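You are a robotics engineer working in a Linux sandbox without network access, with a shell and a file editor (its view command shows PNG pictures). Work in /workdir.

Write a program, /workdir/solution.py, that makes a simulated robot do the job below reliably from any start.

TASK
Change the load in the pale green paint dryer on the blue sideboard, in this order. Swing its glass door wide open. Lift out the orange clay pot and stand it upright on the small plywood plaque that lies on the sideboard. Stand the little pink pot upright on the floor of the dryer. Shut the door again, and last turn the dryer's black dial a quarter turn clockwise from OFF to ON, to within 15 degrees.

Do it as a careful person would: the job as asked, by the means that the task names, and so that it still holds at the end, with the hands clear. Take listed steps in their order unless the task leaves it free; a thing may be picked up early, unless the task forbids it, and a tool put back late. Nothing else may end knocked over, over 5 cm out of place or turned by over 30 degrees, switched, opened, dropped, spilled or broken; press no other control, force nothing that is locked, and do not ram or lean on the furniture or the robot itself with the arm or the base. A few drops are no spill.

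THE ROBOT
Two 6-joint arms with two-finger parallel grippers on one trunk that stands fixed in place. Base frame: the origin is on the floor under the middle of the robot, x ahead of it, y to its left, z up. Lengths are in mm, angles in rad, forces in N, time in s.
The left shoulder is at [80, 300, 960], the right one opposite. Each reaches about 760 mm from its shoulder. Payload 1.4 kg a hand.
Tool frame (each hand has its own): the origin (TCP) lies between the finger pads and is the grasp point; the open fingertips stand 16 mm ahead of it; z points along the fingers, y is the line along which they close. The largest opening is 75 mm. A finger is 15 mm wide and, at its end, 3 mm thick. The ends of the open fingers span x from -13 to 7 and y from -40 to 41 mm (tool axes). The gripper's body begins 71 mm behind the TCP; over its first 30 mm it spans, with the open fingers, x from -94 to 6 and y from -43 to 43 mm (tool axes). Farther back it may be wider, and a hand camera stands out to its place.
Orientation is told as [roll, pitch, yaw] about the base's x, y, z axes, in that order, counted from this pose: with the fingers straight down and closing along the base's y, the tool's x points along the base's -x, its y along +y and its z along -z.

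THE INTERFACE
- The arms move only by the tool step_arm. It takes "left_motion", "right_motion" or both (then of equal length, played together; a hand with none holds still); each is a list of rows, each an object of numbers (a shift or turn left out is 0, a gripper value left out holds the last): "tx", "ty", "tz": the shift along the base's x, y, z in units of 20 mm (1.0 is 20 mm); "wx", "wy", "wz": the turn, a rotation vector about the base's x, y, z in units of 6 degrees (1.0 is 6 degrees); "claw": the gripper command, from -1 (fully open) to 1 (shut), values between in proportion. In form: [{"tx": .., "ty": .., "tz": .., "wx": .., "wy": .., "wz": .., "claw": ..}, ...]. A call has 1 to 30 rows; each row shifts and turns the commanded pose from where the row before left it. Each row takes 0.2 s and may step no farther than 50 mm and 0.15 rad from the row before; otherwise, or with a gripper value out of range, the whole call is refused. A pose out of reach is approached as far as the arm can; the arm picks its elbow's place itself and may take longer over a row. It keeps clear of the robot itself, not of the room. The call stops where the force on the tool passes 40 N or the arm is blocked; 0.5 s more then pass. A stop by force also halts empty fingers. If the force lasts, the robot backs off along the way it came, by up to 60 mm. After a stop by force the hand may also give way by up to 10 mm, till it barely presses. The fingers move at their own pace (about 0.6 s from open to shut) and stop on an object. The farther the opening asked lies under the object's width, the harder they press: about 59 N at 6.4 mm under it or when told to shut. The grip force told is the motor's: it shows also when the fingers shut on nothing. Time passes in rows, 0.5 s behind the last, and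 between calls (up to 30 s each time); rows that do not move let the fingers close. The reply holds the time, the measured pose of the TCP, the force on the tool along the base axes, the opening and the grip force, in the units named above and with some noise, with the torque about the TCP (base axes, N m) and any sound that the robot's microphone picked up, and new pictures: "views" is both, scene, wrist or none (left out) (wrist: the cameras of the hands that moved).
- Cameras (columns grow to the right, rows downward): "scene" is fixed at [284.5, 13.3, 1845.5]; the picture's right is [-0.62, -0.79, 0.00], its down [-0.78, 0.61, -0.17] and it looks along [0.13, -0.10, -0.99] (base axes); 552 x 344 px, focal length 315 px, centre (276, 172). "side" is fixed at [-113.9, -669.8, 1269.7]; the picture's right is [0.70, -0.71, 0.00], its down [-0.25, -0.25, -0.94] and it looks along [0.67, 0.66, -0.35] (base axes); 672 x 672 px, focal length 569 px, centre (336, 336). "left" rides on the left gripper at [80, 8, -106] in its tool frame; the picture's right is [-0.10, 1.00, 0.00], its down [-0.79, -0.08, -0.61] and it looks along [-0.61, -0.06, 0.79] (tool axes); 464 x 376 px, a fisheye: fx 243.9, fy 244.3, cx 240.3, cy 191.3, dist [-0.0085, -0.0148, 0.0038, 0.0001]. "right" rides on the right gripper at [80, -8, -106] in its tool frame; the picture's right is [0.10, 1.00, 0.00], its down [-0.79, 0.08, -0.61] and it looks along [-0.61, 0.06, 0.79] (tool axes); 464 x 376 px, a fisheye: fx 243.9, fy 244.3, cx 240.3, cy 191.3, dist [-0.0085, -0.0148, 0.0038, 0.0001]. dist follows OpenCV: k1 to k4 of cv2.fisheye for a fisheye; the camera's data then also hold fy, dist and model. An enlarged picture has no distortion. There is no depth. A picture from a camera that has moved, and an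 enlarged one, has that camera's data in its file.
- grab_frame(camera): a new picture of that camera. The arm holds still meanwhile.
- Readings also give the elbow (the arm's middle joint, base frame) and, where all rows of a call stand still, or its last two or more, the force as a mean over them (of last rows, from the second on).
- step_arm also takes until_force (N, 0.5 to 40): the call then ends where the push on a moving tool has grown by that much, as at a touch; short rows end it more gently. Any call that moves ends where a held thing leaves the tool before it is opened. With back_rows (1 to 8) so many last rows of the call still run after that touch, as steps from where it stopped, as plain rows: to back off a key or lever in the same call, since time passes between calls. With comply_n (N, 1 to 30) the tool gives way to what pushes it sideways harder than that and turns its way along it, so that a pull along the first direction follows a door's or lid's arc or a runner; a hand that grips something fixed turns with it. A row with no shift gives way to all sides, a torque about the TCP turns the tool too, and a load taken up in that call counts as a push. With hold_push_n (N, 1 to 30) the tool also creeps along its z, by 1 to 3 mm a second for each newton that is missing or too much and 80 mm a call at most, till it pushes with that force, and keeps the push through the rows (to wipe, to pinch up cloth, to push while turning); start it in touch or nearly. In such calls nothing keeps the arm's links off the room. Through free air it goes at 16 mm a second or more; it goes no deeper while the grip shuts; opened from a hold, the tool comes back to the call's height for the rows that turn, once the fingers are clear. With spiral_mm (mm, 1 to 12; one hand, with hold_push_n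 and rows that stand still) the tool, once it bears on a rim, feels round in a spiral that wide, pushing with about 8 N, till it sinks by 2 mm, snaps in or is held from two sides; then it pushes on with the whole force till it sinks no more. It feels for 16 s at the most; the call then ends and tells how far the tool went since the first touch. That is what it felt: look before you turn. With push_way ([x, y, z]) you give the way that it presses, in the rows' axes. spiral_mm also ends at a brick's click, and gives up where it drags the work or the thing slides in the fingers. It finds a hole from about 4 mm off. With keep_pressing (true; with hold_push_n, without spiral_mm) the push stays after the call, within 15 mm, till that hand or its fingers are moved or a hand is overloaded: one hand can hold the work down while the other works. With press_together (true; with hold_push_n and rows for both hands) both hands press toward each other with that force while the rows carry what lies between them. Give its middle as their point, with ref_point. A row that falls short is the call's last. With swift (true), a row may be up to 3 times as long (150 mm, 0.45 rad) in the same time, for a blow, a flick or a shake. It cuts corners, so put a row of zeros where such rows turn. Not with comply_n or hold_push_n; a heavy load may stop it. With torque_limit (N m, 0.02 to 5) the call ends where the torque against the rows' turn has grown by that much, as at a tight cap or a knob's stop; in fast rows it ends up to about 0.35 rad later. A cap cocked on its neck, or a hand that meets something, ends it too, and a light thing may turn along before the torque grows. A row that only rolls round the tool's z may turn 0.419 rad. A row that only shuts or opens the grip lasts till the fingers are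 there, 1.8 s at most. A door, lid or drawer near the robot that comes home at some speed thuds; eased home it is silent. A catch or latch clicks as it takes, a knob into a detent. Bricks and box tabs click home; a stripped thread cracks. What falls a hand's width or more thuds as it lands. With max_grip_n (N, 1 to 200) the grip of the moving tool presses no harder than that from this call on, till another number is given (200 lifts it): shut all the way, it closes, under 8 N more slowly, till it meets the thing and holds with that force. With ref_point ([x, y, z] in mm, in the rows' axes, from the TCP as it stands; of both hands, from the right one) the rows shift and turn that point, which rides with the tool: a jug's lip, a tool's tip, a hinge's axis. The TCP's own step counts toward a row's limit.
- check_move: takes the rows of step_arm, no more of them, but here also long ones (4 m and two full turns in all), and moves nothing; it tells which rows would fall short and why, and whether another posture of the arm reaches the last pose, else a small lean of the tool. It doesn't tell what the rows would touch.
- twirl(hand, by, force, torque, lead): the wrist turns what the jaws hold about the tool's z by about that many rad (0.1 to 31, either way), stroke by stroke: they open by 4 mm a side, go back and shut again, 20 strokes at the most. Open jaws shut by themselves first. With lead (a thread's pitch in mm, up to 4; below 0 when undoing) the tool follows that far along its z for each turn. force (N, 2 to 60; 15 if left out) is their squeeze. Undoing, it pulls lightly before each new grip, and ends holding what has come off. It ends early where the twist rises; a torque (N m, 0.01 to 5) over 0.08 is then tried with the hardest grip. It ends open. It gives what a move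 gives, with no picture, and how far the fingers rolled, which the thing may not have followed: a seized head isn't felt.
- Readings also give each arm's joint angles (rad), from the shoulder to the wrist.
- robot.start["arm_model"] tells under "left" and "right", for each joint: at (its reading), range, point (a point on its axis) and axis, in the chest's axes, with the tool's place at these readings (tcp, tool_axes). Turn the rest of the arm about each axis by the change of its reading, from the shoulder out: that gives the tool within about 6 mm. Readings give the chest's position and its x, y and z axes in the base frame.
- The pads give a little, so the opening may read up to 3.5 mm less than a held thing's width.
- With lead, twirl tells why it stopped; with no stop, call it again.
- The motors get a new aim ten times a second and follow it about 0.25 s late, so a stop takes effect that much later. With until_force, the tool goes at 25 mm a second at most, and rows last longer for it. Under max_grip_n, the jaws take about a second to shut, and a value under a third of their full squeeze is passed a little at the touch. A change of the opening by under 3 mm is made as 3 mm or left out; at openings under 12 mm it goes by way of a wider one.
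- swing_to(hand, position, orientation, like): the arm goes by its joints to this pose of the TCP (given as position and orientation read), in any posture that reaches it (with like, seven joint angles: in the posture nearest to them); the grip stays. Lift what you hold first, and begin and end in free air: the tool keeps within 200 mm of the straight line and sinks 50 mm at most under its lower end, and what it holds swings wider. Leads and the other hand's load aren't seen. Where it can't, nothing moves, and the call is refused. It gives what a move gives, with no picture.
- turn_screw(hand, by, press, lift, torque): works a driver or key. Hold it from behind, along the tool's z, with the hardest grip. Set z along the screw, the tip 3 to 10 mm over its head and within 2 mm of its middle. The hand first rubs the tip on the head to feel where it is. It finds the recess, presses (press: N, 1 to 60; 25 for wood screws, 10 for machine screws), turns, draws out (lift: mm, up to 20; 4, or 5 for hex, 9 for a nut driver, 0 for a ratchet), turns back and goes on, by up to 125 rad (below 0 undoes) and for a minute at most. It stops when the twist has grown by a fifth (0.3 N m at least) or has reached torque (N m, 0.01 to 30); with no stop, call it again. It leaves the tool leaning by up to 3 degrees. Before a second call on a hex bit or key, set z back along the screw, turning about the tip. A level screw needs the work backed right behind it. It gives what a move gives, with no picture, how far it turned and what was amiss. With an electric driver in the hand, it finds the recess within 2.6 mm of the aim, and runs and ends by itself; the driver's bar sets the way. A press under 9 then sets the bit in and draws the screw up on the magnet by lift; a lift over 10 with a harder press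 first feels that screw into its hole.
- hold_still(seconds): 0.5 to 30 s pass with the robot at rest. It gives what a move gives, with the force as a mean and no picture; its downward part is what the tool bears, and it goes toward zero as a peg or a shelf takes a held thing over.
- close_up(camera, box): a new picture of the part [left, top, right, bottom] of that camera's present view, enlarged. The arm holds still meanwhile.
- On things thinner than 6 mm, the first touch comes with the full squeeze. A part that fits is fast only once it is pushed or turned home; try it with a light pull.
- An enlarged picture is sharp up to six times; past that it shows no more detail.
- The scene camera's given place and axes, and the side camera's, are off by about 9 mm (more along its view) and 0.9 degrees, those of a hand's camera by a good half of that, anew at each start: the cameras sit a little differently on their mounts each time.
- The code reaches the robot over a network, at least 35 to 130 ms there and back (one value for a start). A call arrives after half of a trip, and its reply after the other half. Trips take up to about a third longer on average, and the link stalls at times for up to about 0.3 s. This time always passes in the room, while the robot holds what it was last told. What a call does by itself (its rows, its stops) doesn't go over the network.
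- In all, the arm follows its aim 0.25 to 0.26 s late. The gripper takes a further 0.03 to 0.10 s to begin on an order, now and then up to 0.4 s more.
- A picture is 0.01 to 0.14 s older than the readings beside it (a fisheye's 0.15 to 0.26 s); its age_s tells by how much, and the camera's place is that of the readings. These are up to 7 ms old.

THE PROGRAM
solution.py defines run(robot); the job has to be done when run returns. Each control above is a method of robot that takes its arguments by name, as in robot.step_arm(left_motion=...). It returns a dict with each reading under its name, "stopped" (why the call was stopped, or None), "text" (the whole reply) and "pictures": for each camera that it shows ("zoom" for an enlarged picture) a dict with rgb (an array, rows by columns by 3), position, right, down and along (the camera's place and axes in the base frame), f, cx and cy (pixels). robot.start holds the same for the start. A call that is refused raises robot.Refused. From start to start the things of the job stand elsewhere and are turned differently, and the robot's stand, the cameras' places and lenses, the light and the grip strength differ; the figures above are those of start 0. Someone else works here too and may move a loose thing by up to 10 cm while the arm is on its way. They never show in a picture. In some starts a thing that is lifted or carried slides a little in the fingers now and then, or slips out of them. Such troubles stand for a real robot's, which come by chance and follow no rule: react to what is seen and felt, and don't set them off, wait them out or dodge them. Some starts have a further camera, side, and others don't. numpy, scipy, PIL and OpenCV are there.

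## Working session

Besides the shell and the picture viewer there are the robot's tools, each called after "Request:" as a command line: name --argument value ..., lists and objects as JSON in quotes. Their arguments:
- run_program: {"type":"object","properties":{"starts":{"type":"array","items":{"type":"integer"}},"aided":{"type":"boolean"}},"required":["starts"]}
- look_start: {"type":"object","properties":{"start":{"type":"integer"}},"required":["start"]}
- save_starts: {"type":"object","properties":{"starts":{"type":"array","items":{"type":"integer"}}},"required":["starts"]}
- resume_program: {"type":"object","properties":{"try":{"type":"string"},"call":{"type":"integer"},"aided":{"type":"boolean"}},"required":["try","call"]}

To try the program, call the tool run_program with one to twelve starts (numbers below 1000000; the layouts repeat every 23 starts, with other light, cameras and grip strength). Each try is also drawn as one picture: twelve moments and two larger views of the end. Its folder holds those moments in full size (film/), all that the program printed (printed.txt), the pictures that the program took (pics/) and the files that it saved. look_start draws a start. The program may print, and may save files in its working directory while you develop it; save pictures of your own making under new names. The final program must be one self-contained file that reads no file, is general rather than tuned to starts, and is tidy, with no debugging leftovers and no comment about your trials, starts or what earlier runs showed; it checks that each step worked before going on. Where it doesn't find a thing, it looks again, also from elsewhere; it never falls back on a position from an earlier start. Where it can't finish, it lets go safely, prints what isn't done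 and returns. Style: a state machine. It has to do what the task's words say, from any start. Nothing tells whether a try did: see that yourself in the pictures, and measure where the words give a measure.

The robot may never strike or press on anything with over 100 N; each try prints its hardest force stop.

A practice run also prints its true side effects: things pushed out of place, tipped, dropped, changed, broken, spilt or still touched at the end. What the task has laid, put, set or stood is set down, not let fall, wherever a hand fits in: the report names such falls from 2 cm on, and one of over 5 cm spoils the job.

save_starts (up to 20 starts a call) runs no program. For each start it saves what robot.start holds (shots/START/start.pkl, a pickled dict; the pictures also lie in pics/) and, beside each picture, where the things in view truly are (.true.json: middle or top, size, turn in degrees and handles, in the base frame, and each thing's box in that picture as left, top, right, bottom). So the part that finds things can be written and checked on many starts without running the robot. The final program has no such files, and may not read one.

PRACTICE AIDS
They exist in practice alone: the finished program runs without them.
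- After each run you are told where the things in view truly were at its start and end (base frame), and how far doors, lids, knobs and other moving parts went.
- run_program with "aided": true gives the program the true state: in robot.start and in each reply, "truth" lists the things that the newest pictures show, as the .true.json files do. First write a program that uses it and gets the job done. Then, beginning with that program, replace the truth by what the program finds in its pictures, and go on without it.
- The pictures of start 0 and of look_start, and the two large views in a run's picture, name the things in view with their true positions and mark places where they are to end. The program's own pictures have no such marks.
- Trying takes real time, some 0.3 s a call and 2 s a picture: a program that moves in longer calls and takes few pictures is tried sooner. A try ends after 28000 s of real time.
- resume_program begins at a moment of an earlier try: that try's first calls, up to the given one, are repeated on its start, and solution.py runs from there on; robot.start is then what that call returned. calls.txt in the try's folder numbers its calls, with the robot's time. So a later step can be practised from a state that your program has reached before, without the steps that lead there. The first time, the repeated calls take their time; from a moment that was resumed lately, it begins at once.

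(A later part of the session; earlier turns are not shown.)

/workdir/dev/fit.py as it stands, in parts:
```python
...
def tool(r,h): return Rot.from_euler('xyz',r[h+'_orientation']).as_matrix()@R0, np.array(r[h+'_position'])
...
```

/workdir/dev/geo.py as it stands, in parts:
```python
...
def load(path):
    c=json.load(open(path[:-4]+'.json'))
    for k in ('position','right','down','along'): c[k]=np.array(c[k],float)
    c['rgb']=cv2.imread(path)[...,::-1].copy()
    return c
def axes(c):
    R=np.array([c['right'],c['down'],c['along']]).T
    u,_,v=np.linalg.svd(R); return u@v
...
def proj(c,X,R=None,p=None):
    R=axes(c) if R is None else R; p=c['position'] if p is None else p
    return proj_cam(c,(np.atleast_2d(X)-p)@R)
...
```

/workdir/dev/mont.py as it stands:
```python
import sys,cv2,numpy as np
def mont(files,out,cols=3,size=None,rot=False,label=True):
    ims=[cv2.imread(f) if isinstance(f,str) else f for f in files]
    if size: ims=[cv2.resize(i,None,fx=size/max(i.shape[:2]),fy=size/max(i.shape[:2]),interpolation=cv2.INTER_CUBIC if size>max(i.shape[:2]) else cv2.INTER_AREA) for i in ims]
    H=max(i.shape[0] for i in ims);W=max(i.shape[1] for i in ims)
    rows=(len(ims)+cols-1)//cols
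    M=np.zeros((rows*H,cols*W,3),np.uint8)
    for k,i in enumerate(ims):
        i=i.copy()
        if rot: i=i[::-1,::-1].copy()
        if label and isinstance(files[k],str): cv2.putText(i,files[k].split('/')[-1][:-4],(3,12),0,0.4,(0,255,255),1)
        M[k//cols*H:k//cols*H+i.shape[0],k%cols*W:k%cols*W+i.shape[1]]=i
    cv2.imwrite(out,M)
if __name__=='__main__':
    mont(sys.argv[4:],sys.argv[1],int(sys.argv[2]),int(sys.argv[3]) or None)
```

```bash
cd /workdir/dev && cat > t6.py <<'E'
from fit import *; from mont import mont
np.set_printoptions(precision=2,suppress=True,linewidth=170)
def tips(c,R,p,w):
    g=c['rgb'].astype(np.float32).mean(2)
    P=np.array([[4,s*(w/2+1.5),14.5] for s in(-1,1)]); uv=proj(c,P@R.T+p); out=[]
    for s,u in zip((-1,1),uv):
        x0,y0=(u-[28,22]).astype(int); win=cv2.resize(g[y0:y0+56,x0:x0+56],None,fx=4,fy=4,interpolation=cv2.INTER_CUBIC)
        lo,hi=np.percentile(win[-40:],5),np.median(win[:120])
        lab,n=ndi.label(win<(lo+hi)/2); k=np.bincount(lab[-1])[1:].argmax()+1
        yy,xx=np.nonzero(lab==k); top=yy.min(); m=yy<top+6
        out.append([x0+(xx[m].mean()+.5)/4,y0+top/4])
    return P,np.array(out),uv
res={'left':[],'right':[]};ims=[]
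for s in range(12):
    D=pickle.load(open(f'../runs/006_start{s}/out.pkl','rb'))
    for t,h,r in D[1:5]:
        c=r['pictures'][h]; R,p=tool(r,h); P,uv,u0=tips(c,R,p,r[h+'_grip_width']); A=axes(c)
        f=least_squares(lambda x:(proj(c,P@R.T+p,A,c['position']+A@x)-uv).ravel(),np.zeros(3))
        print(s,t,h,r[h+'_grip_width'],f.x,f.fun,((c['position']-p)@R).round(1) if s<2 else '')
        res[h].append(f.x)
        if t=='survey':
            im=cv2.resize(c['rgb'][120:220,140:350,::-1],None,fx=2,fy=2,interpolation=cv2.INTER_CUBIC)
            for u in uv: cv2.circle(im,tuple(((u-[140,120])*2).astype(int)),2,(0,0,255))
            ims.append(im)
for h in res: print(h,np.mean(res[h],0),np.std(res[h],0))
mont(ims,'a.png',4)
E
python t6.py
```

```text
0 survey left 74.9 [ 0.51  2.69 12.5 ] [-0.07 -0.63  0.03  0.61] [  79.9    7.4 -106. ]
0 survey right 74.9 [-0.86  2.06 -2.91] [-0.04  0.61  0.07 -0.62] [  79.2   -7.3 -107.7]
0 half left 41.0 [ 0.26  2.32 12.7 ] [-0.04 -0.44  0.03  0.43] [  79.6    7.8 -106.2]
0 half right 41.0 [-0.84  2.46 -3.21] [-0.02  0.23  0.02 -0.23] [  79.1   -7.1 -107.4]
1 survey left 75.1 [4.91 4.71 8.15] [ 0.01  0.05 -0.   -0.05] [  80.2    7.8 -105.8]
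1 survey right 75.1 [-4.49 -3.33 -2.33] [ 0.02 -0.36 -0.04  0.37] [  78.9   -6.9 -107.4]
1 half left 40.9 [4.89 4.58 8.77] [ 0.01  0.07 -0.   -0.06] [  80.     7.7 -105.9]
1 half right 40.9 [-4.42 -3.22 -1.65] [-0.    0.04  0.   -0.04] [  78.9   -7.  -107.4]
2 survey left 75.1 [2.16 5.15 0.02] [ 0.02  0.22 -0.01 -0.22] 
2 survey right 75.1 [ 0.58  1.81 -6.26] [ 0.01 -0.09 -0.01  0.1 ] 
2 half left 41.1 [1.97 5.26 1.09] [ 0.01  0.1  -0.01 -0.1 ] 
2 half right 41.1 [ 0.84  1.58 -5.89] [ 0.01 -0.18 -0.02  0.18] 
3 survey left 74.9 [5.6  3.05 0.44] [ 0.    0.02 -0.   -0.02] 
3 survey right 74.9 [1.72 1.32 9.51] [-0.03  0.53  0.06 -0.54] 
3 half left 41.0 [5.52 2.96 0.82] [ 0.    0.02 -0.   -0.02] 
3 half right 41.0 [1.81 1.33 9.68] [-0.02  0.31  0.03 -0.32] 
4 survey left 74.9 [ 2.72  6.45 -5.23] [ 0.01  0.11 -0.01 -0.11] 
4 survey right 74.9 [ 3.39 -0.42  1.79] [-0.    0.03  0.   -0.03] 
4 half left 41.1 [ 2.46  6.06 -4.78] [-0.   -0.01  0.    0.01] 
4 half right 41.1 [ 3.15 -0.29  2.14] [-0.    0.05  0.   -0.05] 
5 survey left 74.9 [-0.83  3.16 16.11] [-0.1  -0.9   0.05  0.88] 
5 survey right 74.9 [-1.53 -2.76  7.33] [ 0.01 -0.1  -0.01  0.1 ] 
5 half left 40.9 [-0.9   3.19 16.64] [-0.04 -0.41  0.03  0.4 ] 
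5 half right 40.9 [-1.47 -2.86  7.58] [-0.    0.03  0.   -0.03] 
6 survey left 75.0 [ 3.18 -0.62  5.51] [-0.   -0.02  0.    0.02] 
6 survey right 75.0 [0.25 2.39 3.6 ] [ 0.02 -0.26 -0.03  0.26] 
6 half left 40.9 [ 3.13 -0.75  6.25] [-0.   -0.03  0.    0.02] 
6 half right 40.9 [0.17 2.47 4.76] [ 0.01 -0.14 -0.01  0.14] 
7 survey left 74.9 [ 3.92  0.29 -0.84] [-0.08 -0.75  0.05  0.72] 
7 survey right 74.9 [0.83 6.21 5.33] [ 0.03 -0.48 -0.06  0.48] 
7 half left 40.9 [ 4.09  0.14 -0.63] [-0.04 -0.4   0.03  0.39] 
7 half right 40.9 [0.83 6.22 6.09] [ 0.02 -0.3  -0.03  0.3 ] 
8 survey left 74.9 [ 1.8   1.02 -4.56] [ 0.    0.04 -0.   -0.04] 
8 survey right 74.9 [1.07 2.36 3.99] [ 0.01 -0.18 -0.02  0.19] 
8 half left 41.0 [ 2.    5.59 -1.36] [-0.88 -8.77  0.63  8.64] 
8 half right 41.0 [0.82 2.27 4.3 ] [ 0.01 -0.09 -0.01  0.09] 
9 survey left 75.0 [-1.72 -1.41 -1.18] [ 0.01  0.1  -0.01 -0.1 ] 
9 survey right 75.0 [ 4.3  -3.25  3.71] [-0.02  0.25  0.03 -0.26] 
9 half left 41.1 [-2.08 -1.38 -1.63] [ 0.01  0.15 -0.01 -0.14] 
9 half right 41.1 [ 4.27 -3.22  3.76] [-0.02  0.21  0.02 -0.21] 
10 survey left 74.9 [-2.05  2.94  4.  ] [ 0.06  0.62 -0.04 -0.6 ] 
10 survey right 74.9 [ 0.99  2.54 12.67] [ 0.01 -0.14 -0.02  0.14] 
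10 half left 41.0 [-1.96  2.75  3.71] [ 0.04  0.43 -0.03 -0.42] 
10 half right 41.0 [ 1.11  2.59 12.86] [ 0.   -0.06 -0.01  0.06] 
11 survey left 75.0 [-0.37  0.1   7.16] [-0.05 -0.5   0.03  0.49] 
11 survey right 75.0 [-2.82  1.4  11.75] [ 0.04 -0.61 -0.07  0.63] 
11 half left 41.0 [-0.46  0.1   7.36] [-0.03 -0.34  0.02  0.33] 
11 half right 41.0 [-2.46  1.21 12.35] [ 0.03 -0.38 -0.04  0.39] 
left [1.61 2.43 3.79] [2.47 2.4  6.25]
right [0.3  0.87 4.21] [2.31 2.71 5.62]
```

```bash
cd /workdir/dev && cat > t7.py <<'E'
import json,numpy as np,cv2,glob
ims=[]
from mont import mont
for s in range(23):
    T={}
    for f in glob.glob(f'../shots/{s}/pics/*.true.json'):
        for t in json.load(open(f))['things']: T[t['name']]=t
    O=np.array(T['dryer dial']['pivot'])+[0,130,-80]
    p=np.array(T['painted mini pot']['centre'])-O; q=np.array(T['spare plaque']['centre'])-O
    print(s,O[:2],'pink',p[:2],'plaque',q[:2],T['spare plaque']['yaw'],'clay',(np.array(T['spare clay pot']['centre'])-O)[:2] if 'spare clay pot' in T else None)
    im=np.full((330,420,3),255,np.uint8); f=lambda x,y:(int((220-y)*.5),int((370-x)*.5)+20)
    cv2.rectangle(im,f(-100,193),f(351,-600),(255,200,180),-1); cv2.rectangle(im,f(0,110),f(175,-170),(150,220,150),-1); cv2.rectangle(im,f(50,-345),f(190,-515),(200,200,200),-1)
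    cv2.circle(im,f(*p[:2]),12,(180,100,255),-1); a=np.radians(T['spare plaque']['yaw'])
    cv2.fillPoly(im,[np.array([f(q[0]+u*np.cos(a)-v*np.sin(a),q[1]+u*np.sin(a)+v*np.cos(a)) for u,v in((46,30),(46,-30),(-46,-30),(-46,30))])],(100,200,230))
    for y in(300,-300):
        cv2.circle(im,f(60-O[0],y-O[1]),int(705*.5),(0,0,0),1)
    cv2.line(im,f(60-O[0],-300-O[1]),f(*p[:2]),(0,0,255))
    cv2.putText(im,str(s),(5,15),0,.5,(0,0,0)); ims.append(im[70:290])
mont(ims,'a.png',4)
E
python t7.py
```

```text
0 [640.   0.] pink [ -32. -244.] plaque [ -56. -412.] -54.0 clay [50.  0.]
1 [590. 100.] pink [  -7. -275.] plaque [ -41. -464.] 60.0 clay [50.  0.]
2 [640. 100.] pink [  75. -242.] plaque [ -48. -502.] 117.0 clay [50.  0.]
3 [640.   0.] pink [ -12. -282.] plaque [ -56. -489.] 13.0 clay [50.  0.]
4 [640.   0.] pink [ -23. -229.] plaque [ -23. -436.] 60.0 clay [50.  0.]
5 [640.  50.] pink [  91. -231.] plaque [ -32. -379.] 101.0 clay [50.  0.]
6 [640.  50.] pink [  35. -248.] plaque [ -23. -431.] -38.0 clay [50.  0.]
7 [640.  50.] pink [ -68. -280.] plaque [ -66. -390.] 102.0 clay [50.  0.]
8 [640.  50.] pink [  37. -245.] plaque [ -67. -490.] 9.0 clay [50.  0.]
9 [590. 100.] pink [ -67. -261.] plaque [ -64. -457.] -160.0 clay [50.  0.]
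10 [640.  50.] pink [ -67. -279.] plaque [ -36. -373.] 76.0 clay [50.  0.]
11 [590. 100.] pink [  25. -217.] plaque [ -63. -333.] -165.0 clay [50.  0.]
12 [590.  50.] pink [ -64. -198.] plaque [ -28. -425.] -23.0 clay [50.  0.]
13 [640.  50.] pink [  -7. -243.] plaque [ -44. -524.] -34.0 clay [50.  0.]
14 [640.  50.] pink [ -67. -339.] plaque [ -63. -450.] -117.0 clay [50.  0.]
15 [590. 100.] pink [ -78. -210.] plaque [ -33. -349.] 13.0 clay [50.  0.]
16 [640.  50.] pink [ -57. -167.] plaque [ -38. -462.] -19.0 clay [50.  0.]
17 [640.   0.] pink [ -14. -272.] plaque [ -42. -441.] 41.0 clay [50.  0.]
18 [640.  50.] pink [  -6. -281.] plaque [ -39. -376.] 167.0 clay [50.  0.]
19 [640.   0.] pink [  16. -275.] plaque [ -77. -497.] -96.0 clay [50.  0.]
20 [640. 100.] pink [ -72. -130.] plaque [ -54. -294.] 101.0 clay [50.  0.]
21 [640.  50.] pink [ -78. -168.] plaque [ -35. -502.] -39.0 clay [50.  0.]
22 [640.   0.] pink [  44. -268.] plaque [ -61. -425.] 43.0 clay [50.  0.]
```

View /workdir/dev/a.png

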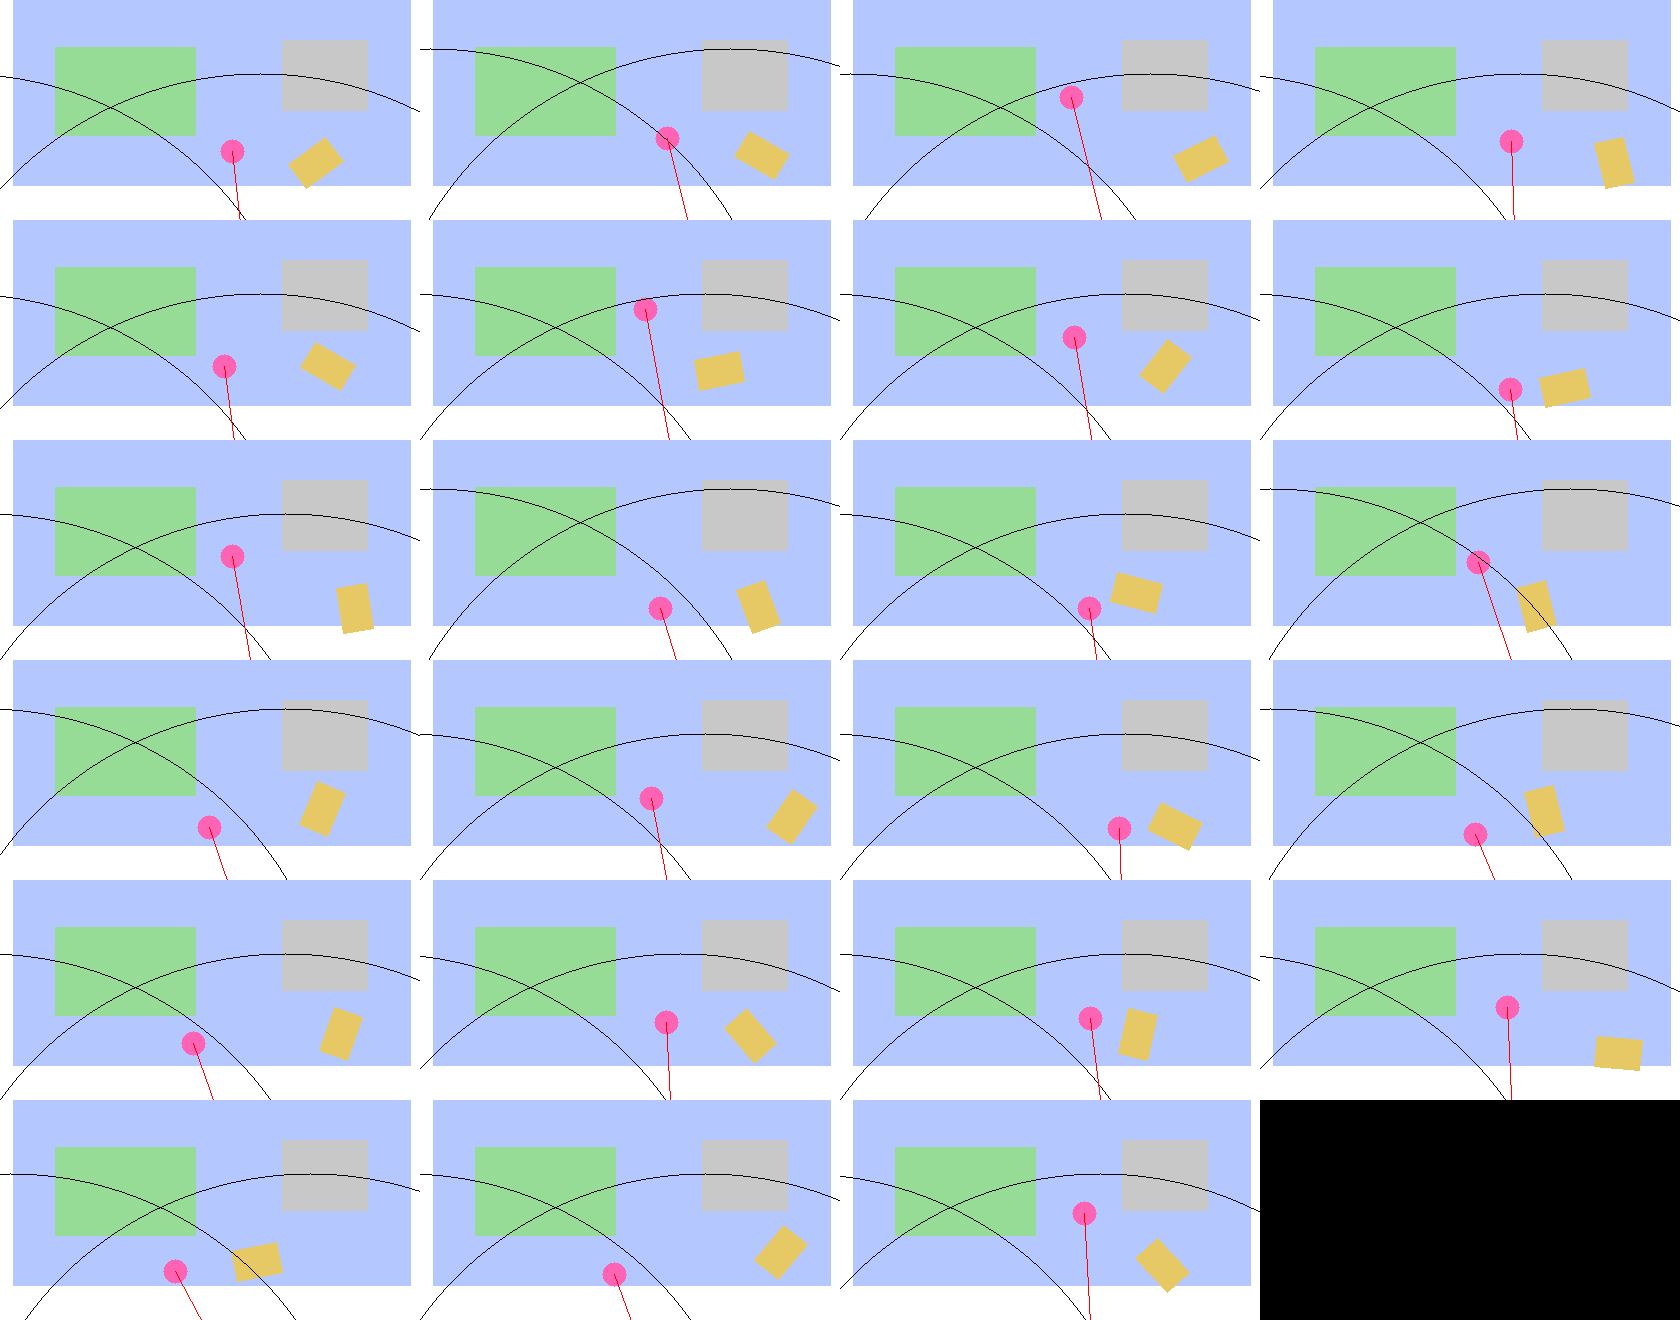

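```bash
mkdir -p /workdir/src && cd /workdir/src && cat > a_base.py <<'E'
"""Change the load in the paint dryer and switch it on.

Lengths are in mm. The site frame stands on the sideboard under the dryer's front face: x leads into the
dryer, y to the left, z up. The joints' readings are some degrees off, so each look fits the dryer's known
edges to a hand camera's picture and corrects a filter over the site's place and the joints' offsets.
"""
from collections import namedtuple

import cv2
import numpy as np
from scipy import ndimage
from scipy.optimize import least_squares
from scipy.spatial.transform import Rotation

X, Y, Z = np.eye(3)

# The dryer, in the site frame.
BODY = np.array([[0, -170, 10], [175.5, 108, 202]])
DISPLAY = np.array([[0, -158.3, 131.9], [0, -102.9, 150.7]])
CAVITY = np.array([[0, -90, 20], [150, 100, 190]])
DOOR = np.array([[-10, -89.5, 22], [-3.3, 105, 191]])
PANE = np.array([[-10, -73.8, 37.3], [-3.3, 89.4, 175.7]])
HANDLE = np.array([[-46, -86, 58], [-10, -74, 152]])
HINGE = np.array([-6, 111, 0])
GRIP = np.array([-40, -80, 98])
DIAL = np.array([0, -130, 80])
DIAL_RADIUS = 17.5
FLOOR = CAVITY[0, 2]
SLAB = 18.2

# Weights on red, green and blue that bring out one side of an edge.
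BRIGHT = np.array([.33, .34, .33])
GREEN = np.array([-.7, 1.4, -.7])
BLUE = np.array([-.7, 0, .7])
CREAM = np.array([1, -.3, 0])


class Trouble(Exception):
    """A step could not be done."""


# ---------------------------------------------------------------- geometry

def turn(vector):
    return cv2.Rodrigues(np.asarray(vector, float))[0]


def frame(place=(0, 0, 0), axes=np.eye(3)):
    pose = np.eye(4)
    pose[:3, :3], pose[:3, 3] = axes, place
    return pose


def about(point, vector):
    axes = turn(vector)
    return frame(point - axes @ point, axes)


def inverse(pose):
    return frame(-pose[:3, 3] @ pose[:3, :3], pose[:3, :3].T)


def apply(pose, points):
    return np.asarray(points) @ pose[:3, :3].T + pose[:3, 3]


def gap(start, end):
    """The shift and the rotation vector that lead from one pose to another."""
    return np.r_[end[:3, 3] - start[:3, 3], Rotation.from_matrix(end[:3, :3] @ start[:3, :3].T).as_rotvec()]


def moved(pose, step):
    return frame(pose[:3, 3] + step[:3], turn(step[3:]) @ pose[:3, :3])


def aim(place, yaw, pitch):
    """A tool pose whose fingers close level and point along yaw, pitched down; both in degrees."""
    return frame(place, turn(Z * np.radians(yaw)) @ turn(Y * np.radians(pitch + 90)))


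def slopes(function, x, steps):
    """The numerical Jacobian of a function."""
    value = function(x)
    return np.stack([(function(x + step) - value) / step.sum() for step in np.diag(steps)], -1)


def behind(eye, points, box):
    """Which of the points a box hides from the eye."""
    span = (box[:, None] - eye) / (points - eye + 1e-9)
    enters, leaves = span.min(0).max(1), span.max(0).min(1)
    return (enters < np.minimum(leaves, 1)) & (leaves > 0)


class Chain:
    """One arm's kinematics in the base frame."""
    JOINTS = [0, 1, 3, 4, 5, 6]

    def __init__(self, start, side):
        model = start['arm_model'][side]
        self.rest, self.range, self.points, axes = (np.array(model[key], float)[self.JOINTS]
                                                    for key in ('at', 'range', 'point', 'axis'))
        self.axes = axes / np.linalg.norm(axes, axis=1)[:, None]
        self.chest = frame(start['chest position'], square(start['chest axes']))
        self.tool = frame(model['tcp'], square(model['tool_axes']))

    def links(self, joints):
        poses = [self.chest]
        for point, axis, angle in zip(self.points, self.axes, joints - self.rest):
            poses.append(poses[-1] @ about(point, axis * angle))
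        return poses

    def forward(self, joints):
        return self.links(joints)[-1] @ self.tool

    def solve(self, pose, joints):
        """The joint angles for a pose, found from those given; None where it is out of reach."""
        lever = np.array([1, 1, 1, 150, 150, 150])
        for _ in range(40):
            links = self.links(joints)
            tool = links[-1] @ self.tool
            error = gap(tool, pose) * lever
            if np.abs(error).max() < .05:
                return joints
            axes = np.array([link[:3, :3] @ axis for link, axis in zip(links, self.axes)])
            points = np.array([apply(link, point) for link, point in zip(links, self.points)])
            jacobian = np.hstack([np.cross(axes, tool[:3, 3] - points), axes]) * lever
            step = np.linalg.solve(jacobian @ jacobian.T + 20 * np.eye(6), jacobian @ error)
            joints = np.clip(joints + step * min(1, .4 / np.abs(step).max()), *(self.range + [.03, -.03]).T)
        return None


def square(rows):
    """The rotation nearest to three axes given as rows."""
    left, _, right = np.linalg.svd(np.array(rows, float).T)
    return left @ right


class Reading:
    """What one reply tells of one arm."""

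    def __init__(self, reply, side):
        axes = Rotation.from_euler('xyz', reply[side + '_orientation']).as_matrix() @ np.diag([-1, 1, -1])
        self.pose = frame(reply[side + '_position'], axes)
        self.joints = np.array(reply[side + '_joint angles'])[Chain.JOINTS]
        self.width = reply[side + '_grip_width']
        self.force = np.array(reply[side + '_contact_force'])


E
cat > b_pic.py <<'E'
# ---------------------------------------------------------------- pictures

class Picture:
    """A hand camera's fisheye picture, with the arm's readings beside it."""

    def __init__(self, reply, side):
        shot = reply['pictures'][side]
        self.side, self.reading = side, Reading(reply, side)
        self.rgb = shot['rgb'].astype(np.float32)
        self.focal, self.centre = np.array([shot['f'], shot['fy']]), np.array([shot['cx'], shot['cy']])
        self.lens = np.r_[np.array(shot['dist'])[::-1], 1]
        camera = frame(shot['position'], square([shot['right'], shot['down'], shot['along']]))
        self.mount = inverse(self.reading.pose) @ camera
        hsv = cv2.cvtColor(cv2.GaussianBlur(self.rgb, (0, 0), .8) / 255, cv2.COLOR_RGB2HSV)
        self.hue, self.saturation, self.value = hsv.transpose(2, 0, 1)
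        rows, columns = np.indices(self.hue.shape) + .5
        self.free = np.zeros(self.hue.shape, np.uint8)
        self.free[3:-3, 3:-3] = 1
        self.free[np.hypot(columns - self.centre[0], rows - self.centre[1]) > 238] = 0

    def project(self, points):
        radius = np.hypot(points[..., 0], points[..., 1]) + 1e-9
        angle = np.minimum(np.arctan2(radius, points[..., 2]), 1.6)
        return self.centre + self.focal * points[..., :2] * (angle * np.polyval(self.lens, angle ** 2) / radius)[..., None]

    def rays(self, pixels):
        flat = (pixels - self.centre) / self.focal
        angle = radius = np.linalg.norm(flat, axis=-1, keepdims=True) + 1e-9
        for _ in range(6):
            angle = radius / np.polyval(self.lens, angle ** 2)
        return np.concatenate([np.sin(angle) * flat / radius, np.cos(angle)], -1)

    def patch(self, points, margin=0):
        """The mask of the pixels that a convex body covers; its points are in the camera's frame."""
        ends = points[np.array(np.triu_indices(len(points), 1))] if len(points) < 12 else np.array([points, points])
        outline = self.project(np.linspace(*ends, 5).reshape(-1, 3))
        mask = np.zeros_like(self.free)
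        cv2.fillConvexPoly(mask, cv2.convexHull(outline.astype(np.int32)), 1)
        return cv2.dilate(mask, np.ones((2 * margin + 1,) * 2, np.uint8)) > 0

    def mask_gripper(self, mount):
        """Take the fingers and the gripper's body out of what the picture shows."""
        finger = np.array([[7, 0, 15], [7, 3, 15], [-6, 0, 16], [-42, 0, -20], [-96, 0, -54], [10, 0, -60], [10, 26, -56]])
        for sign in (-1, 1):
            points = (finger + [0, self.reading.width / 2, 0]) * [1, sign, 1]
            self.free[self.patch(apply(inverse(mount), points), 5)] = 0
        body = np.array([[12, y, z] for y in (-48, 48) for z in (-56, -110)])
        self.free[self.patch(apply(inverse(mount), body), 5)] = 0

    def tinted(self, hue, spread, saturation):
        """The mask of the pixels of a colour."""
        near = np.abs((self.hue - hue + 180) % 360 - 180) < spread
        return near & (self.saturation > saturation) & (self.value > .1) & (self.free > 0)

    def fingertips(self):
        """Where the fingertips are in the tool's frame, and where they show against a brighter ground."""
        tips = np.array([[7, sign * (self.reading.width / 2 + 1.6), 13] for sign in (-1, 1)])
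        pixels = []
        for guess in self.project(apply(inverse(self.mount), tips)):
            left, top = (guess - [28, 24]).astype(int)
            grey = cv2.resize(self.rgb[top:top + 56, left:left + 56].mean(2), None, fx=4, fy=4, interpolation=cv2.INTER_CUBIC)
            dark, bright = np.percentile(grey[-40:], 5), np.median(grey[:120])
            labels = ndimage.label(grey < (dark + bright) / 2)[0]
            rows, columns = np.nonzero(labels == np.bincount(labels[-1], minlength=2)[1:].argmax() + 1)
            if bright < 1.5 * dark or not len(rows) or rows.min() == 0 or np.ptp(columns[rows < rows.min() + 24]) > 40:
                return None
            pixels.append([left + (columns[rows < rows.min() + 6].mean() + .5) / 4, top + rows.min() / 4])
        return tips, np.array(pixels)


def blobs(mask, least):
    """The pixels of each patch in a mask that has at least so many, the largest first."""
    labels, count = ndimage.label(mask)
    sizes = np.bincount(labels.ravel())[1:]
    return [np.argwhere(labels == k + 1)[:, ::-1] + .5 for k in np.argsort(-sizes) if sizes[k] >= least]


def sample(image, pixels):
    places = (pixels - .5).astype(np.float32)
    return cv2.remap(image, places[..., 0], places[..., 1], cv2.INTER_LINEAR, borderMode=cv2.BORDER_REPLICATE)


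# ---------------------------------------------------------------- fitting edges

def edge(start, end, inward, colour, spacing=7):
    """Samples along an edge, a row each: place, tangent, the way to its more coloured side, that colour."""
    start, end = np.asarray(start, float), np.asarray(end, float)
    length = np.linalg.norm(end - start)
    count = max(1, int(length / spacing))
    places = start + np.outer((np.arange(count) + 1) / (count + 1), end - start)
    return np.hstack([places, np.tile(np.r_[(end - start) / length, inward, colour], (count, 1))])


Fit = namedtuple('Fit', 'state cover seen found pixels')


class Matcher:
    """Fits the edges of rigid parts to a picture.

    poses(state) gives each part's pose in the camera's frame, edges(state) each part's visible samples.
    """

    def __init__(self, picture, poses, edges, steps):
        self.picture, self.poses, self.edges, self.steps = picture, poses, edges, steps

    def linearise(self, state):
        parts = self.edges(state)

        def pixels(x, columns=None):
            return self.picture.project(np.vstack([apply(pose, part[:, :3] + (part[:, columns] if columns else 0))
                                                   for pose, part in zip(self.poses(x), parts)]))
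        places = pixels(state)
        tangents = pixels(state, slice(3, 6)) - places
        normals = tangents[:, ::-1] * [-1, 1] / (np.linalg.norm(tangents, axis=1)[:, None] + 1e-9)
        normals *= np.sign(((pixels(state, slice(6, 9)) - places) * normals).sum(1))[:, None]
        jacobian = np.einsum('nik,ni->nk', slopes(pixels, state, self.steps), normals)
        return places, normals, np.vstack(parts)[:, 9:], jacobian

    def contrast(self, places, normals, colours, reach):
        """How steeply each sample's colour rises along its normal, at every half pixel within reach."""
        lines = places[:, None] + np.arange(-reach - 1, reach + 1.1, .5)[:, None] * normals[:, None]
        profile = np.einsum('nkc,nc->nk', sample(self.picture.rgb, lines), colours)
        return (profile[:, 4:] - profile[:, :-4]) / 2 * sample(self.picture.free, lines[:, 2:-2])

    def search(self, state, cover, reach=40):
        """The best match anywhere within the prior, by a random search that narrows down."""
        places, normals, colours, jacobian = self.linearise(state)
        rise = self.contrast(places, normals, colours, reach)
        peaks = np.tanh(rise / 6) * (rise > 1.5) * (rise == ndimage.maximum_filter1d(rise, 7))
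        root = np.linalg.cholesky(cover)
        visible = peaks.any(1)
        if visible.sum() < 6:
            return state
        peaks = peaks[visible]
        shifts, sizes, ways = np.linalg.svd(jacobian[visible] @ root, full_matrices=False)
        count = max(1, (sizes > .2 * np.sqrt(len(peaks))).sum())
        shifts, sizes, ways = shifts[:, :count], sizes[:count], ways[:count]
        random = np.random.default_rng(0)
        tries = random.normal(size=(4000, count)) * 1.3
        for blur in (4, 3, 2.2, 1.6, 1.2, .9):
            field = ndimage.grey_dilation(peaks, structure=-.5 * (np.arange(-12, 13)[None] / (2 * blur)) ** 2).clip(0)
            index = np.rint(2 * (tries * sizes @ shifts.T + reach)).astype(int).clip(0, 4 * reach)
            score = field[np.arange(len(field)), index].sum(1) - .8 * (tries ** 2).sum(1)
            best = tries[np.argsort(-score)[:40]]
            spread = np.minimum(.7, .45 * blur * np.sqrt(len(peaks)) / sizes)
            tries = np.repeat(best, 40, 0) + random.normal(size=(1600, count)) * spread * random.random((1600, 1))
        return state + root @ ways.T @ best[0]

    def fit(self, prior, cover, noise, start=None):
        state = self.search(prior, cover) if start is None else start
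        weight = np.linalg.inv(cover)
        for reach in (5, 4, 3, 2, 2):
            places, normals, colours, jacobian = self.linearise(state)
            rise = self.contrast(places, normals, colours, reach)
            offsets = np.arange(-reach, reach + .1, .5)
            tops = (rise[:, 1:-1] >= rise[:, :-2]) & (rise[:, 1:-1] > rise[:, 2:]) & (rise[:, 1:-1] > 2)
            index = (tops * np.sqrt(rise[:, 1:-1].clip(0)) * np.exp(-(offsets[1:-1] / reach) ** 2)).argmax(1) + 1
            before, top, after = (rise[np.arange(len(rise)), index + k] for k in (-1, 0, 1))
            error = offsets[index] + .25 * (before - after) / np.minimum(before - 2 * top + after, -1e-6)
            seen = sample(self.picture.free, places[:, None])[:, 0] > 0
            usable = tops.any(1) & seen
            step = np.zeros(len(state))
            for scale in (2, 1.4, 1, 1, 1):
                trust = usable / (1 + ((error - jacobian @ step) / (scale * reach / 2.5)) ** 2) ** 2 / noise ** 2
                information = weight + jacobian.T * trust @ jacobian
                step = np.linalg.solve(information, jacobian.T @ (trust * error) + weight @ (prior - state))
            state = state + step
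        return Fit(state, np.linalg.inv(information), seen, usable & (np.abs(error - jacobian @ step) < 1.2), places)


E
cat > c_site.py <<'E'
# ---------------------------------------------------------------- the dryer and the sideboard

def swung(angle):
    """The door's pose when it is open by so many degrees."""
    return about(HINGE, -Z * np.radians(angle))


def outline(box, eye, colour):
    """The samples of a box's silhouette."""
    edges = []
    for along in range(3):
        i, j = (along + 1) % 3, (along + 2) % 3
        for a, b in np.ndindex(2, 2):
            inward = np.zeros(3)
            inward[[i, j]] = 1 - 2 * a, 1 - 2 * b
            start = box[0].astype(float)
            start[[i, j]] = box[a, i], box[b, j]
            end = start.copy()
            end[along] = box[1, along]
            faces = (eye - start) * inward < 0
            if faces[i] != faces[j]:
                edges.append(edge(start, end, inward, colour))
    return np.vstack(edges)


def rectangle(box, x, colours, inward):
    """The samples of a box's right, left, lower and upper edge in a plane across x."""
    (_, right, low), (_, left, high) = box
    ends = [((right, low), (right, high), Y), ((left, low), (left, high), -Y),
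            ((right, low), (left, low), Z), ((right, high), (left, high), -Z)]
    return [edge([x, *start], [x, *end], inward * way, colour) for (start, end, way), colour in zip(ends, colours)]


def body_edges(eye):
    box = outline(BODY, eye, GREEN)
    box = box[(box[:, 0] > 0) | (box[:, 2] == BODY[1, 2]) | (box[:, 1] < DOOR[0, 1] - 5)]
    edges = [box, *rectangle(DISPLAY, 0, [GREEN, GREEN, BRIGHT, BRIGHT], -1)]
    for angle in np.arange(0, 2 * np.pi, np.pi / 8):
        out = np.array([0, np.cos(angle), np.sin(angle)])
        place = DIAL + DIAL_RADIUS * out
        if (eye - place) @ out > 0 and out[2] > -.3:
            edges.append(np.r_[place, np.cross(X, out), out, BRIGHT])
    return np.vstack(edges)


def door_edges(eye):
    edges = []
    for box, inward in ((DOOR, 1), (PANE, -1)):
        for samples in rectangle(box, DOOR[0, 0], [CREAM] * 4, inward):
            slant = (samples[0, :3] - eye) @ samples[0, 6:9] / abs(eye[0] - DOOR[0, 0])
            if slant < (0 if box is DOOR else .15):
                edges.append(samples)
    return np.vstack(edges)


class Belief:
    """A Kalman filter over the site's place, the sideboard's edges, the door's angle and the arms' errors."""
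    SITE, FRONT, BACK, END, ANGLE = slice(0, 4), 4, 5, 6, 7
    OFFSETS = {'left': slice(8, 14), 'right': slice(20, 26)}
    MOUNT = {'left': slice(14, 20), 'right': slice(26, 32)}

    def __init__(self, start):
        self.chains = {side: Chain(start, side) for side in self.OFFSETS}
        self.joints = {side: Reading(start, side).joints for side in self.OFFSETS}
        arm = [.035] * 6 + [3, 3, 7] + [.009] * 3
        spread = np.array([300, 300, 200, .2, 40, 80, 80, .3] + arm + arm)
        self.state, self.cover = np.zeros(32), np.diag(spread ** 2)
        self.state[[self.FRONT, self.BACK, self.END]] = -100, 350, 200
        self.steps = np.array([.1, .1, .1, 1e-4, .1, .1, .1, .02] + 2 * ([1e-4] * 6 + [.1] * 3 + [1e-4] * 3))

    def site(self, state=None):
        x = (self.state if state is None else state)[self.SITE]
        return frame(x[:3], turn(Z * x[3]))

    def tool(self, side, reading, state=None):
        """The tool's true pose in the site frame."""
        state, chain = self.state if state is None else state, self.chains[side]
        error = chain.forward(reading.joints + state[self.OFFSETS[side]]) @ inverse(chain.forward(reading.joints))
        return inverse(self.site(state)) @ error @ reading.pose

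    def mount(self, picture, state=None):
        error = (self.state if state is None else state)[self.MOUNT[picture.side]]
        return picture.mount @ frame(error[:3], turn(error[3:]))

    def camera(self, picture, state=None):
        return self.tool(picture.side, picture.reading, state) @ self.mount(picture, state)

    def update(self, miss, noise, start=None):
        """Take in a measurement, given as what a state misses it by; tells the largest miss that is left."""
        state = self.state if start is None else start
        for _ in range(4):
            jacobian = slopes(miss, state, self.steps)
            gain = self.cover @ jacobian.T @ np.linalg.inv(jacobian @ self.cover @ jacobian.T + noise ** 2 * np.eye(len(jacobian)))
            state = self.state - gain @ (miss(state) + jacobian @ (self.state - state))
        if np.abs(miss(state)).max() > 4 * noise:
            return False
        self.state, self.cover = state, self.cover - gain @ jacobian @ self.cover
        return True

    def loosen(self, index, spread):
        self.cover[index, index] += np.diag(np.square(spread)) if np.ndim(spread) else spread ** 2

    def calibrate(self, picture):
        """Find how the camera sits on its hand from where it sees the fingertips."""
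        found = picture.fingertips()
        return found is not None and self.update(
            lambda x: (picture.project(apply(inverse(self.mount(picture, x)), found[0])) - found[1]).ravel(), .4)

    def spot(self, picture):
        """Find the dryer roughly, by the extent of the largest green patch."""
        picture.mask_gripper(self.mount(picture))
        green = picture.tinted(115, 55, .1)
        patches = blobs(ndimage.binary_dilation(ndimage.binary_opening(green, iterations=1), iterations=6), 2500)
        if not patches:
            return False
        ways = np.array([[np.cos(a), np.sin(a)] for a in np.arange(0, 2 * np.pi, np.pi / 4)])
        extent = (patches[0] @ ways.T).max(0) - 5
        corners = np.array([[BODY[i, 0], BODY[j, 1], BODY[k, 2]] for i, j, k in np.ndindex(2, 2, 2)])
        distance = picture.focal[1] * np.ptp(BODY[:, 2]) / (extent[2] + extent[6]) + BODY[1, 0] / 2
        start = self.state.copy()
        start[:3] = apply(picture.reading.pose @ picture.mount, distance * picture.rays(patches[0].mean(0))) - BODY.mean(0)
        if not self.state[:3].any():
            self.state = start
        return self.update(lambda x: (picture.project(apply(inverse(self.camera(picture, x)), corners)) @ ways.T).max(0) - extent, 6, start)

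    def parts(self, state):
        return [np.eye(4), swung(state[self.ANGLE]), frame(X * state[self.FRONT]), frame(X * state[self.BACK]),
                frame(Y * state[self.END])]

    def visible(self, picture, state, sideboard):
        eye = self.camera(picture, state)[:3, 3]
        front, back, end = state[[self.FRONT, self.BACK, self.END]]
        poses = self.parts(state)
        parts = [body_edges(eye), door_edges(apply(inverse(poses[1]), eye)),
                 np.vstack([edge([0, end, z], [0, -700, z], Z, BRIGHT, 15) for z in (0, -SLAB)]),
                 edge([0, end, 0], [0, -700, 0], -X, BLUE, 15), edge([front, 0, 0], [back, 0, 0], -Y, BLUE, 15)]
        for k, (pose, part) in enumerate(zip(poses, parts)):
            points, to_door = apply(pose, part[:, :3]), inverse(poses[1])
            hidden = behind(apply(to_door, eye), apply(to_door, points), HANDLE)
            if k != 1:
                hidden |= behind(apply(to_door, eye), apply(to_door, points), DOOR + [[-2], [2]])
            if k > 1:
                hidden |= behind(eye, points, BODY + [[-10], [10]]) | (not sideboard)
            parts[k] = part[~hidden]
        return parts

    def observe(self, picture, sideboard=True):
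        """Correct the filter by the edges in a picture; tells whether they matched."""
        side = picture.side
        travel = np.abs(picture.reading.joints - self.joints[side])
        self.joints[side] = picture.reading.joints
        self.loosen(self.OFFSETS[side], np.full(6, .002 + .008 * min(1, travel.max())))
        picture.mask_gripper(self.mount(picture))

        def poses(state):
            view = inverse(self.camera(picture, state))
            return [view @ pose for pose in self.parts(state)]
        matcher = Matcher(picture, poses, lambda state: self.visible(picture, state, sideboard), self.steps)
        fit = picture.fit = matcher.fit(self.state, self.cover, 1.5)
        if fit.found.sum() < max(30, .5 * fit.seen.sum()):
            return False
        self.state, self.cover = fit.state, (fit.cover + fit.cover.T) / 2
        return True


E
cd ../dev && cat > lib.py <<'E'
import glob,pickle,sys,time,json
src=''.join(open(f).read() for f in sorted(glob.glob('/workdir/src/[a-y]_*.py')))
open('/workdir/dev/_all.py','w').write(src)
from _all import *
from mont import mont
np.set_printoptions(precision=1,suppress=True,linewidth=190)
def draw(pic,fits=None,s=1.5,text=''):
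    im=pic.rgb[...,::-1].copy(); im[pic.free==0]=im[pic.free==0]*.7+[60,20,20]
    im=cv2.resize(im.clip(0,255).astype(np.uint8),None,fx=s,fy=s,interpolation=cv2.INTER_CUBIC)
    for f in fits or [pic.fit]:
        for u,v,i in zip(f.pixels,f.seen,f.found):
            if v: cv2.circle(im,tuple(((u*s-.5)*16).astype(int)),16,(0,255,0) if i else (0,0,255),-1,cv2.LINE_AA,4)
    im=im[::-1,::-1].copy(); cv2.putText(im,text,(3,14),0,.5,(0,255,255),1); return im
E
cat > t8.py <<'E'
from lib import *
ims=[]
for s in map(int,sys.argv[1:]):
    D=pickle.load(open(f'../runs/006_start{s}/out.pkl','rb')); O=D[0][1]; B=Belief(D[0][2]); t0=time.time(); line=''
    for t,h,r in D[1:]:
        p=Picture(r,h)
        if t=='half': continue
        if t=='survey':
            a=B.calibrate(p); b=B.spot(p); line+=f' [{int(a)}{int(b)}]'
            if h=='left': B.observe(p,False); line+=f'{p.fit.found.sum()}/{p.fit.seen.sum()}'
        before=B.tool(h,p.reading); ok=B.observe(p); g=gap(before,B.tool(h,p.reading))
        line+=f' {t[:2]} {p.fit.found.sum()}/{p.fit.seen.sum()}{"" if ok else "!!"} {np.linalg.norm(g[:3]):.1f}'
        ims.append(draw(p,s=1.3,text=f'{s} {t}'))
    print(s,line,B.state[:3]-O,np.degrees(B.state[3]).round(1),B.state[4:7],f'{time.time()-t0:.1f}s')
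mont(ims[:9],'a.png',3)
E
python t8.py 0 1 2 3 4 5 6 7 8 9 10 11
```

```text
0  [11]261/269 su 415/433 3.3 [11] su 357/384 21.0 ha 166/181 8.0 to 311/326 4.6 pi 229/255 2.8 pl 175/206 2.3 di 177/199 4.6 [-12.3   3.6  -2.1] -0.3 [-101.9  346.2  196. ] 1.0s
1  [11]267/274 su 387/407 1.9 [11] su 329/365 19.1 ha 192/208 10.9 to 224/269 6.6 pi 222/260 2.8 pl 159/191 1.6 di 166/195 4.0 [-7.6 -4.8 -1.8] -0.9 [-101.   348.2  196.1] 1.0s
2  [10]157/232 su 294/402 0.3 [11] su 244/364 6.6 ha 81/213!! 0.0 to 177/307 10.3 pi 81/169!! 0.0 pl 81/162 4.3 di 84/209!! 0.0 [ -3.1  17.6 -53.9] 1.0 [-119.3  223.3  197.8] 1.0s
3  [11]270/272 su 411/426 2.8 [11] su 321/346 22.8 ha 191/210 11.0 to 296/317 5.9 pi 169/198 1.3 pl 127/151 2.1 di 157/174 6.4 [ 0.7 -2.  -1.6] -0.3 [-101.3  345.6  195.7] 1.0s
4  [11]125/242 su 188/398!! 0.0 [11] su 155/342!! 0.0 ha 90/274!! 0.0 to 87/327!! 0.0 pi 90/293!! 0.0 pl 55/175!! 0.0 di 70/232!! 0.0 [ 76.9  -8.9 -72.7] -15.8 [-100.  350.  200.] 1.0s
5  [11]165/248 su 204/413!! 0.0 [11] su 274/386 21.4 ha 73/202!! 0.0 to 192/311 3.1 pi 55/152!! 0.0 pl 89/184!! 0.0 di 91/257!! 0.0 [ 18.2   4.6 -35.2] -3.7 [-122.1  242.9  172.9] 1.0s
6  [11]115/221 su 146/349!! 0.0 [11] su 205/427!! 0.0 ha 57/344!! 0.0 to 108/306!! 0.0 pi 103/278!! 0.0 pl 63/234!! 0.0 di 80/292!! 0.0 [ 35.4 -60.3 -40.8] 21.6 [-100.  350.  200.] 1.0s
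7  [11]113/265 su 135/430!! 0.0 [01] su 363/388 78.7 ha 109/291!! 0.0 to 288/306 9.4 pi 236/259 4.5 pl 181/207 2.7 di 159/181 8.3 [ 26.1 -78.1  -7. ] -7.7 [-101.3  347.3  196.1] 1.0s
8  [10]245/250 su 393/415 3.3 [11] su 325/353 16.3 ha 189/214 21.7 to 280/313 5.2 pi 164/194 5.4 pl 132/167 2.1 di 153/178 3.3 [-16.8  30.   -5.3] 2.7 [-101.7  344.7  196.2] 1.0s
9  [11]264/272 su 387/407 1.4 [11] su 337/366 16.5 ha 202/219 8.2 to 254/278 10.0 pi 228/257 3.6 pl 168/206 3.1 di 153/179 6.1 [ -3.7 -17.    0.7] -2.2 [-101.1  348.5  195.9] 1.0s
10  [11]98/222 su 171/375!! 0.0 [11] su 346/369 99.1 ha 67/209!! 0.0 to 267/294 10.9 pi 233/249 3.8 pl 174/190 2.2 di 154/176 5.6 [ 20.6 -66.5  -3.9] -6.6 [-101.1  346.3  196.8] 1.1s
11  [10]129/225 su 165/354!! 0.0 [11] su 197/351 20.5 ha 92/165 30.3 to 87/182!! 0.0 pi 63/206!! 0.0 pl 87/242!! 0.0 di 76/185!! 0.0 [-12.4  40.6  -7. ] -9.2 [-110.4  365.9  152.8] 1.0s
```

```bash
cd /workdir/dev && cat > t9.py <<'E'
from lib import *
ims=[]
for s in (2,4,5,6,7,8,10,11):
    D=pickle.load(open(f'../runs/006_start{s}/out.pkl','rb')); O=D[0][1]; B=Belief(D[0][2])
    t,h,r=D[1]; p=Picture(r,h); B.calibrate(p); B.spot(p); B.observe(p,False)
    a=draw(p,s=1,text=str(s)); g=p.tinted(115,55,.1)[::-1,::-1]
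    b=p.rgb[::-1,::-1,::-1].astype(np.uint8).copy(); b[g]=(0,255,0)
    ims+=[a[150:],b[150:]]
mont(ims,'a.png',4)
E
python t9.py
```

```text
(no output)
```

View /workdir/dev/a.png

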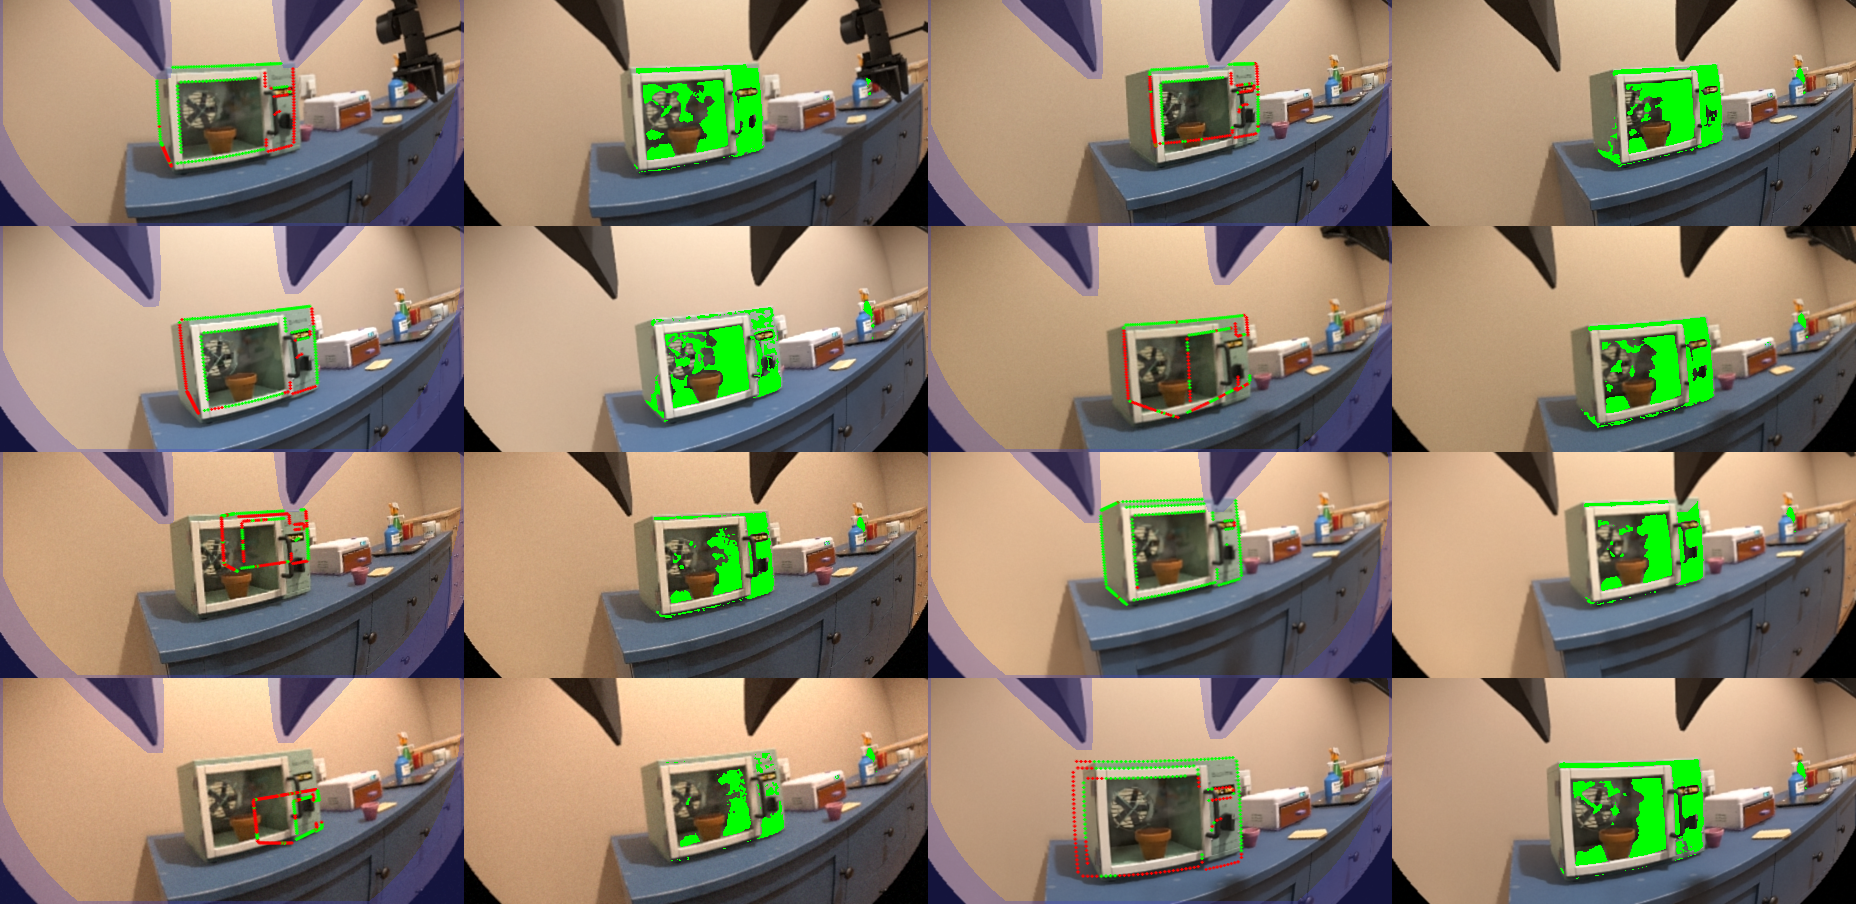

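```bash
cd /workdir/dev && cat > t9.py <<'E'
from lib import *
ims=[]
for s in range(12):
  for k in (1,2):
    D=pickle.load(open(f'../runs/006_start{s}/out.pkl','rb')); O=D[0][1]; B=Belief(D[0][2])
    t,h,r=D[k]; p=Picture(r,h); p.mask_gripper(p.mount)
    c=cv2.GaussianBlur(p.rgb,(0,0),1.5); g=(c@GREEN)/(c@BRIGHT+20)
    g-=np.median(g[p.free>0])
    b=p.rgb[::-1,::-1,::-1].astype(np.uint8).copy(); g=(g*p.free)[::-1,::-1]; b[g>.04]=(0,200,255); b[g>.07]=(0,255,0)
    ims+=[b[160:]]
mont(ims,'a.png',4)
E
python t9.py
```

```text
(no output)
```

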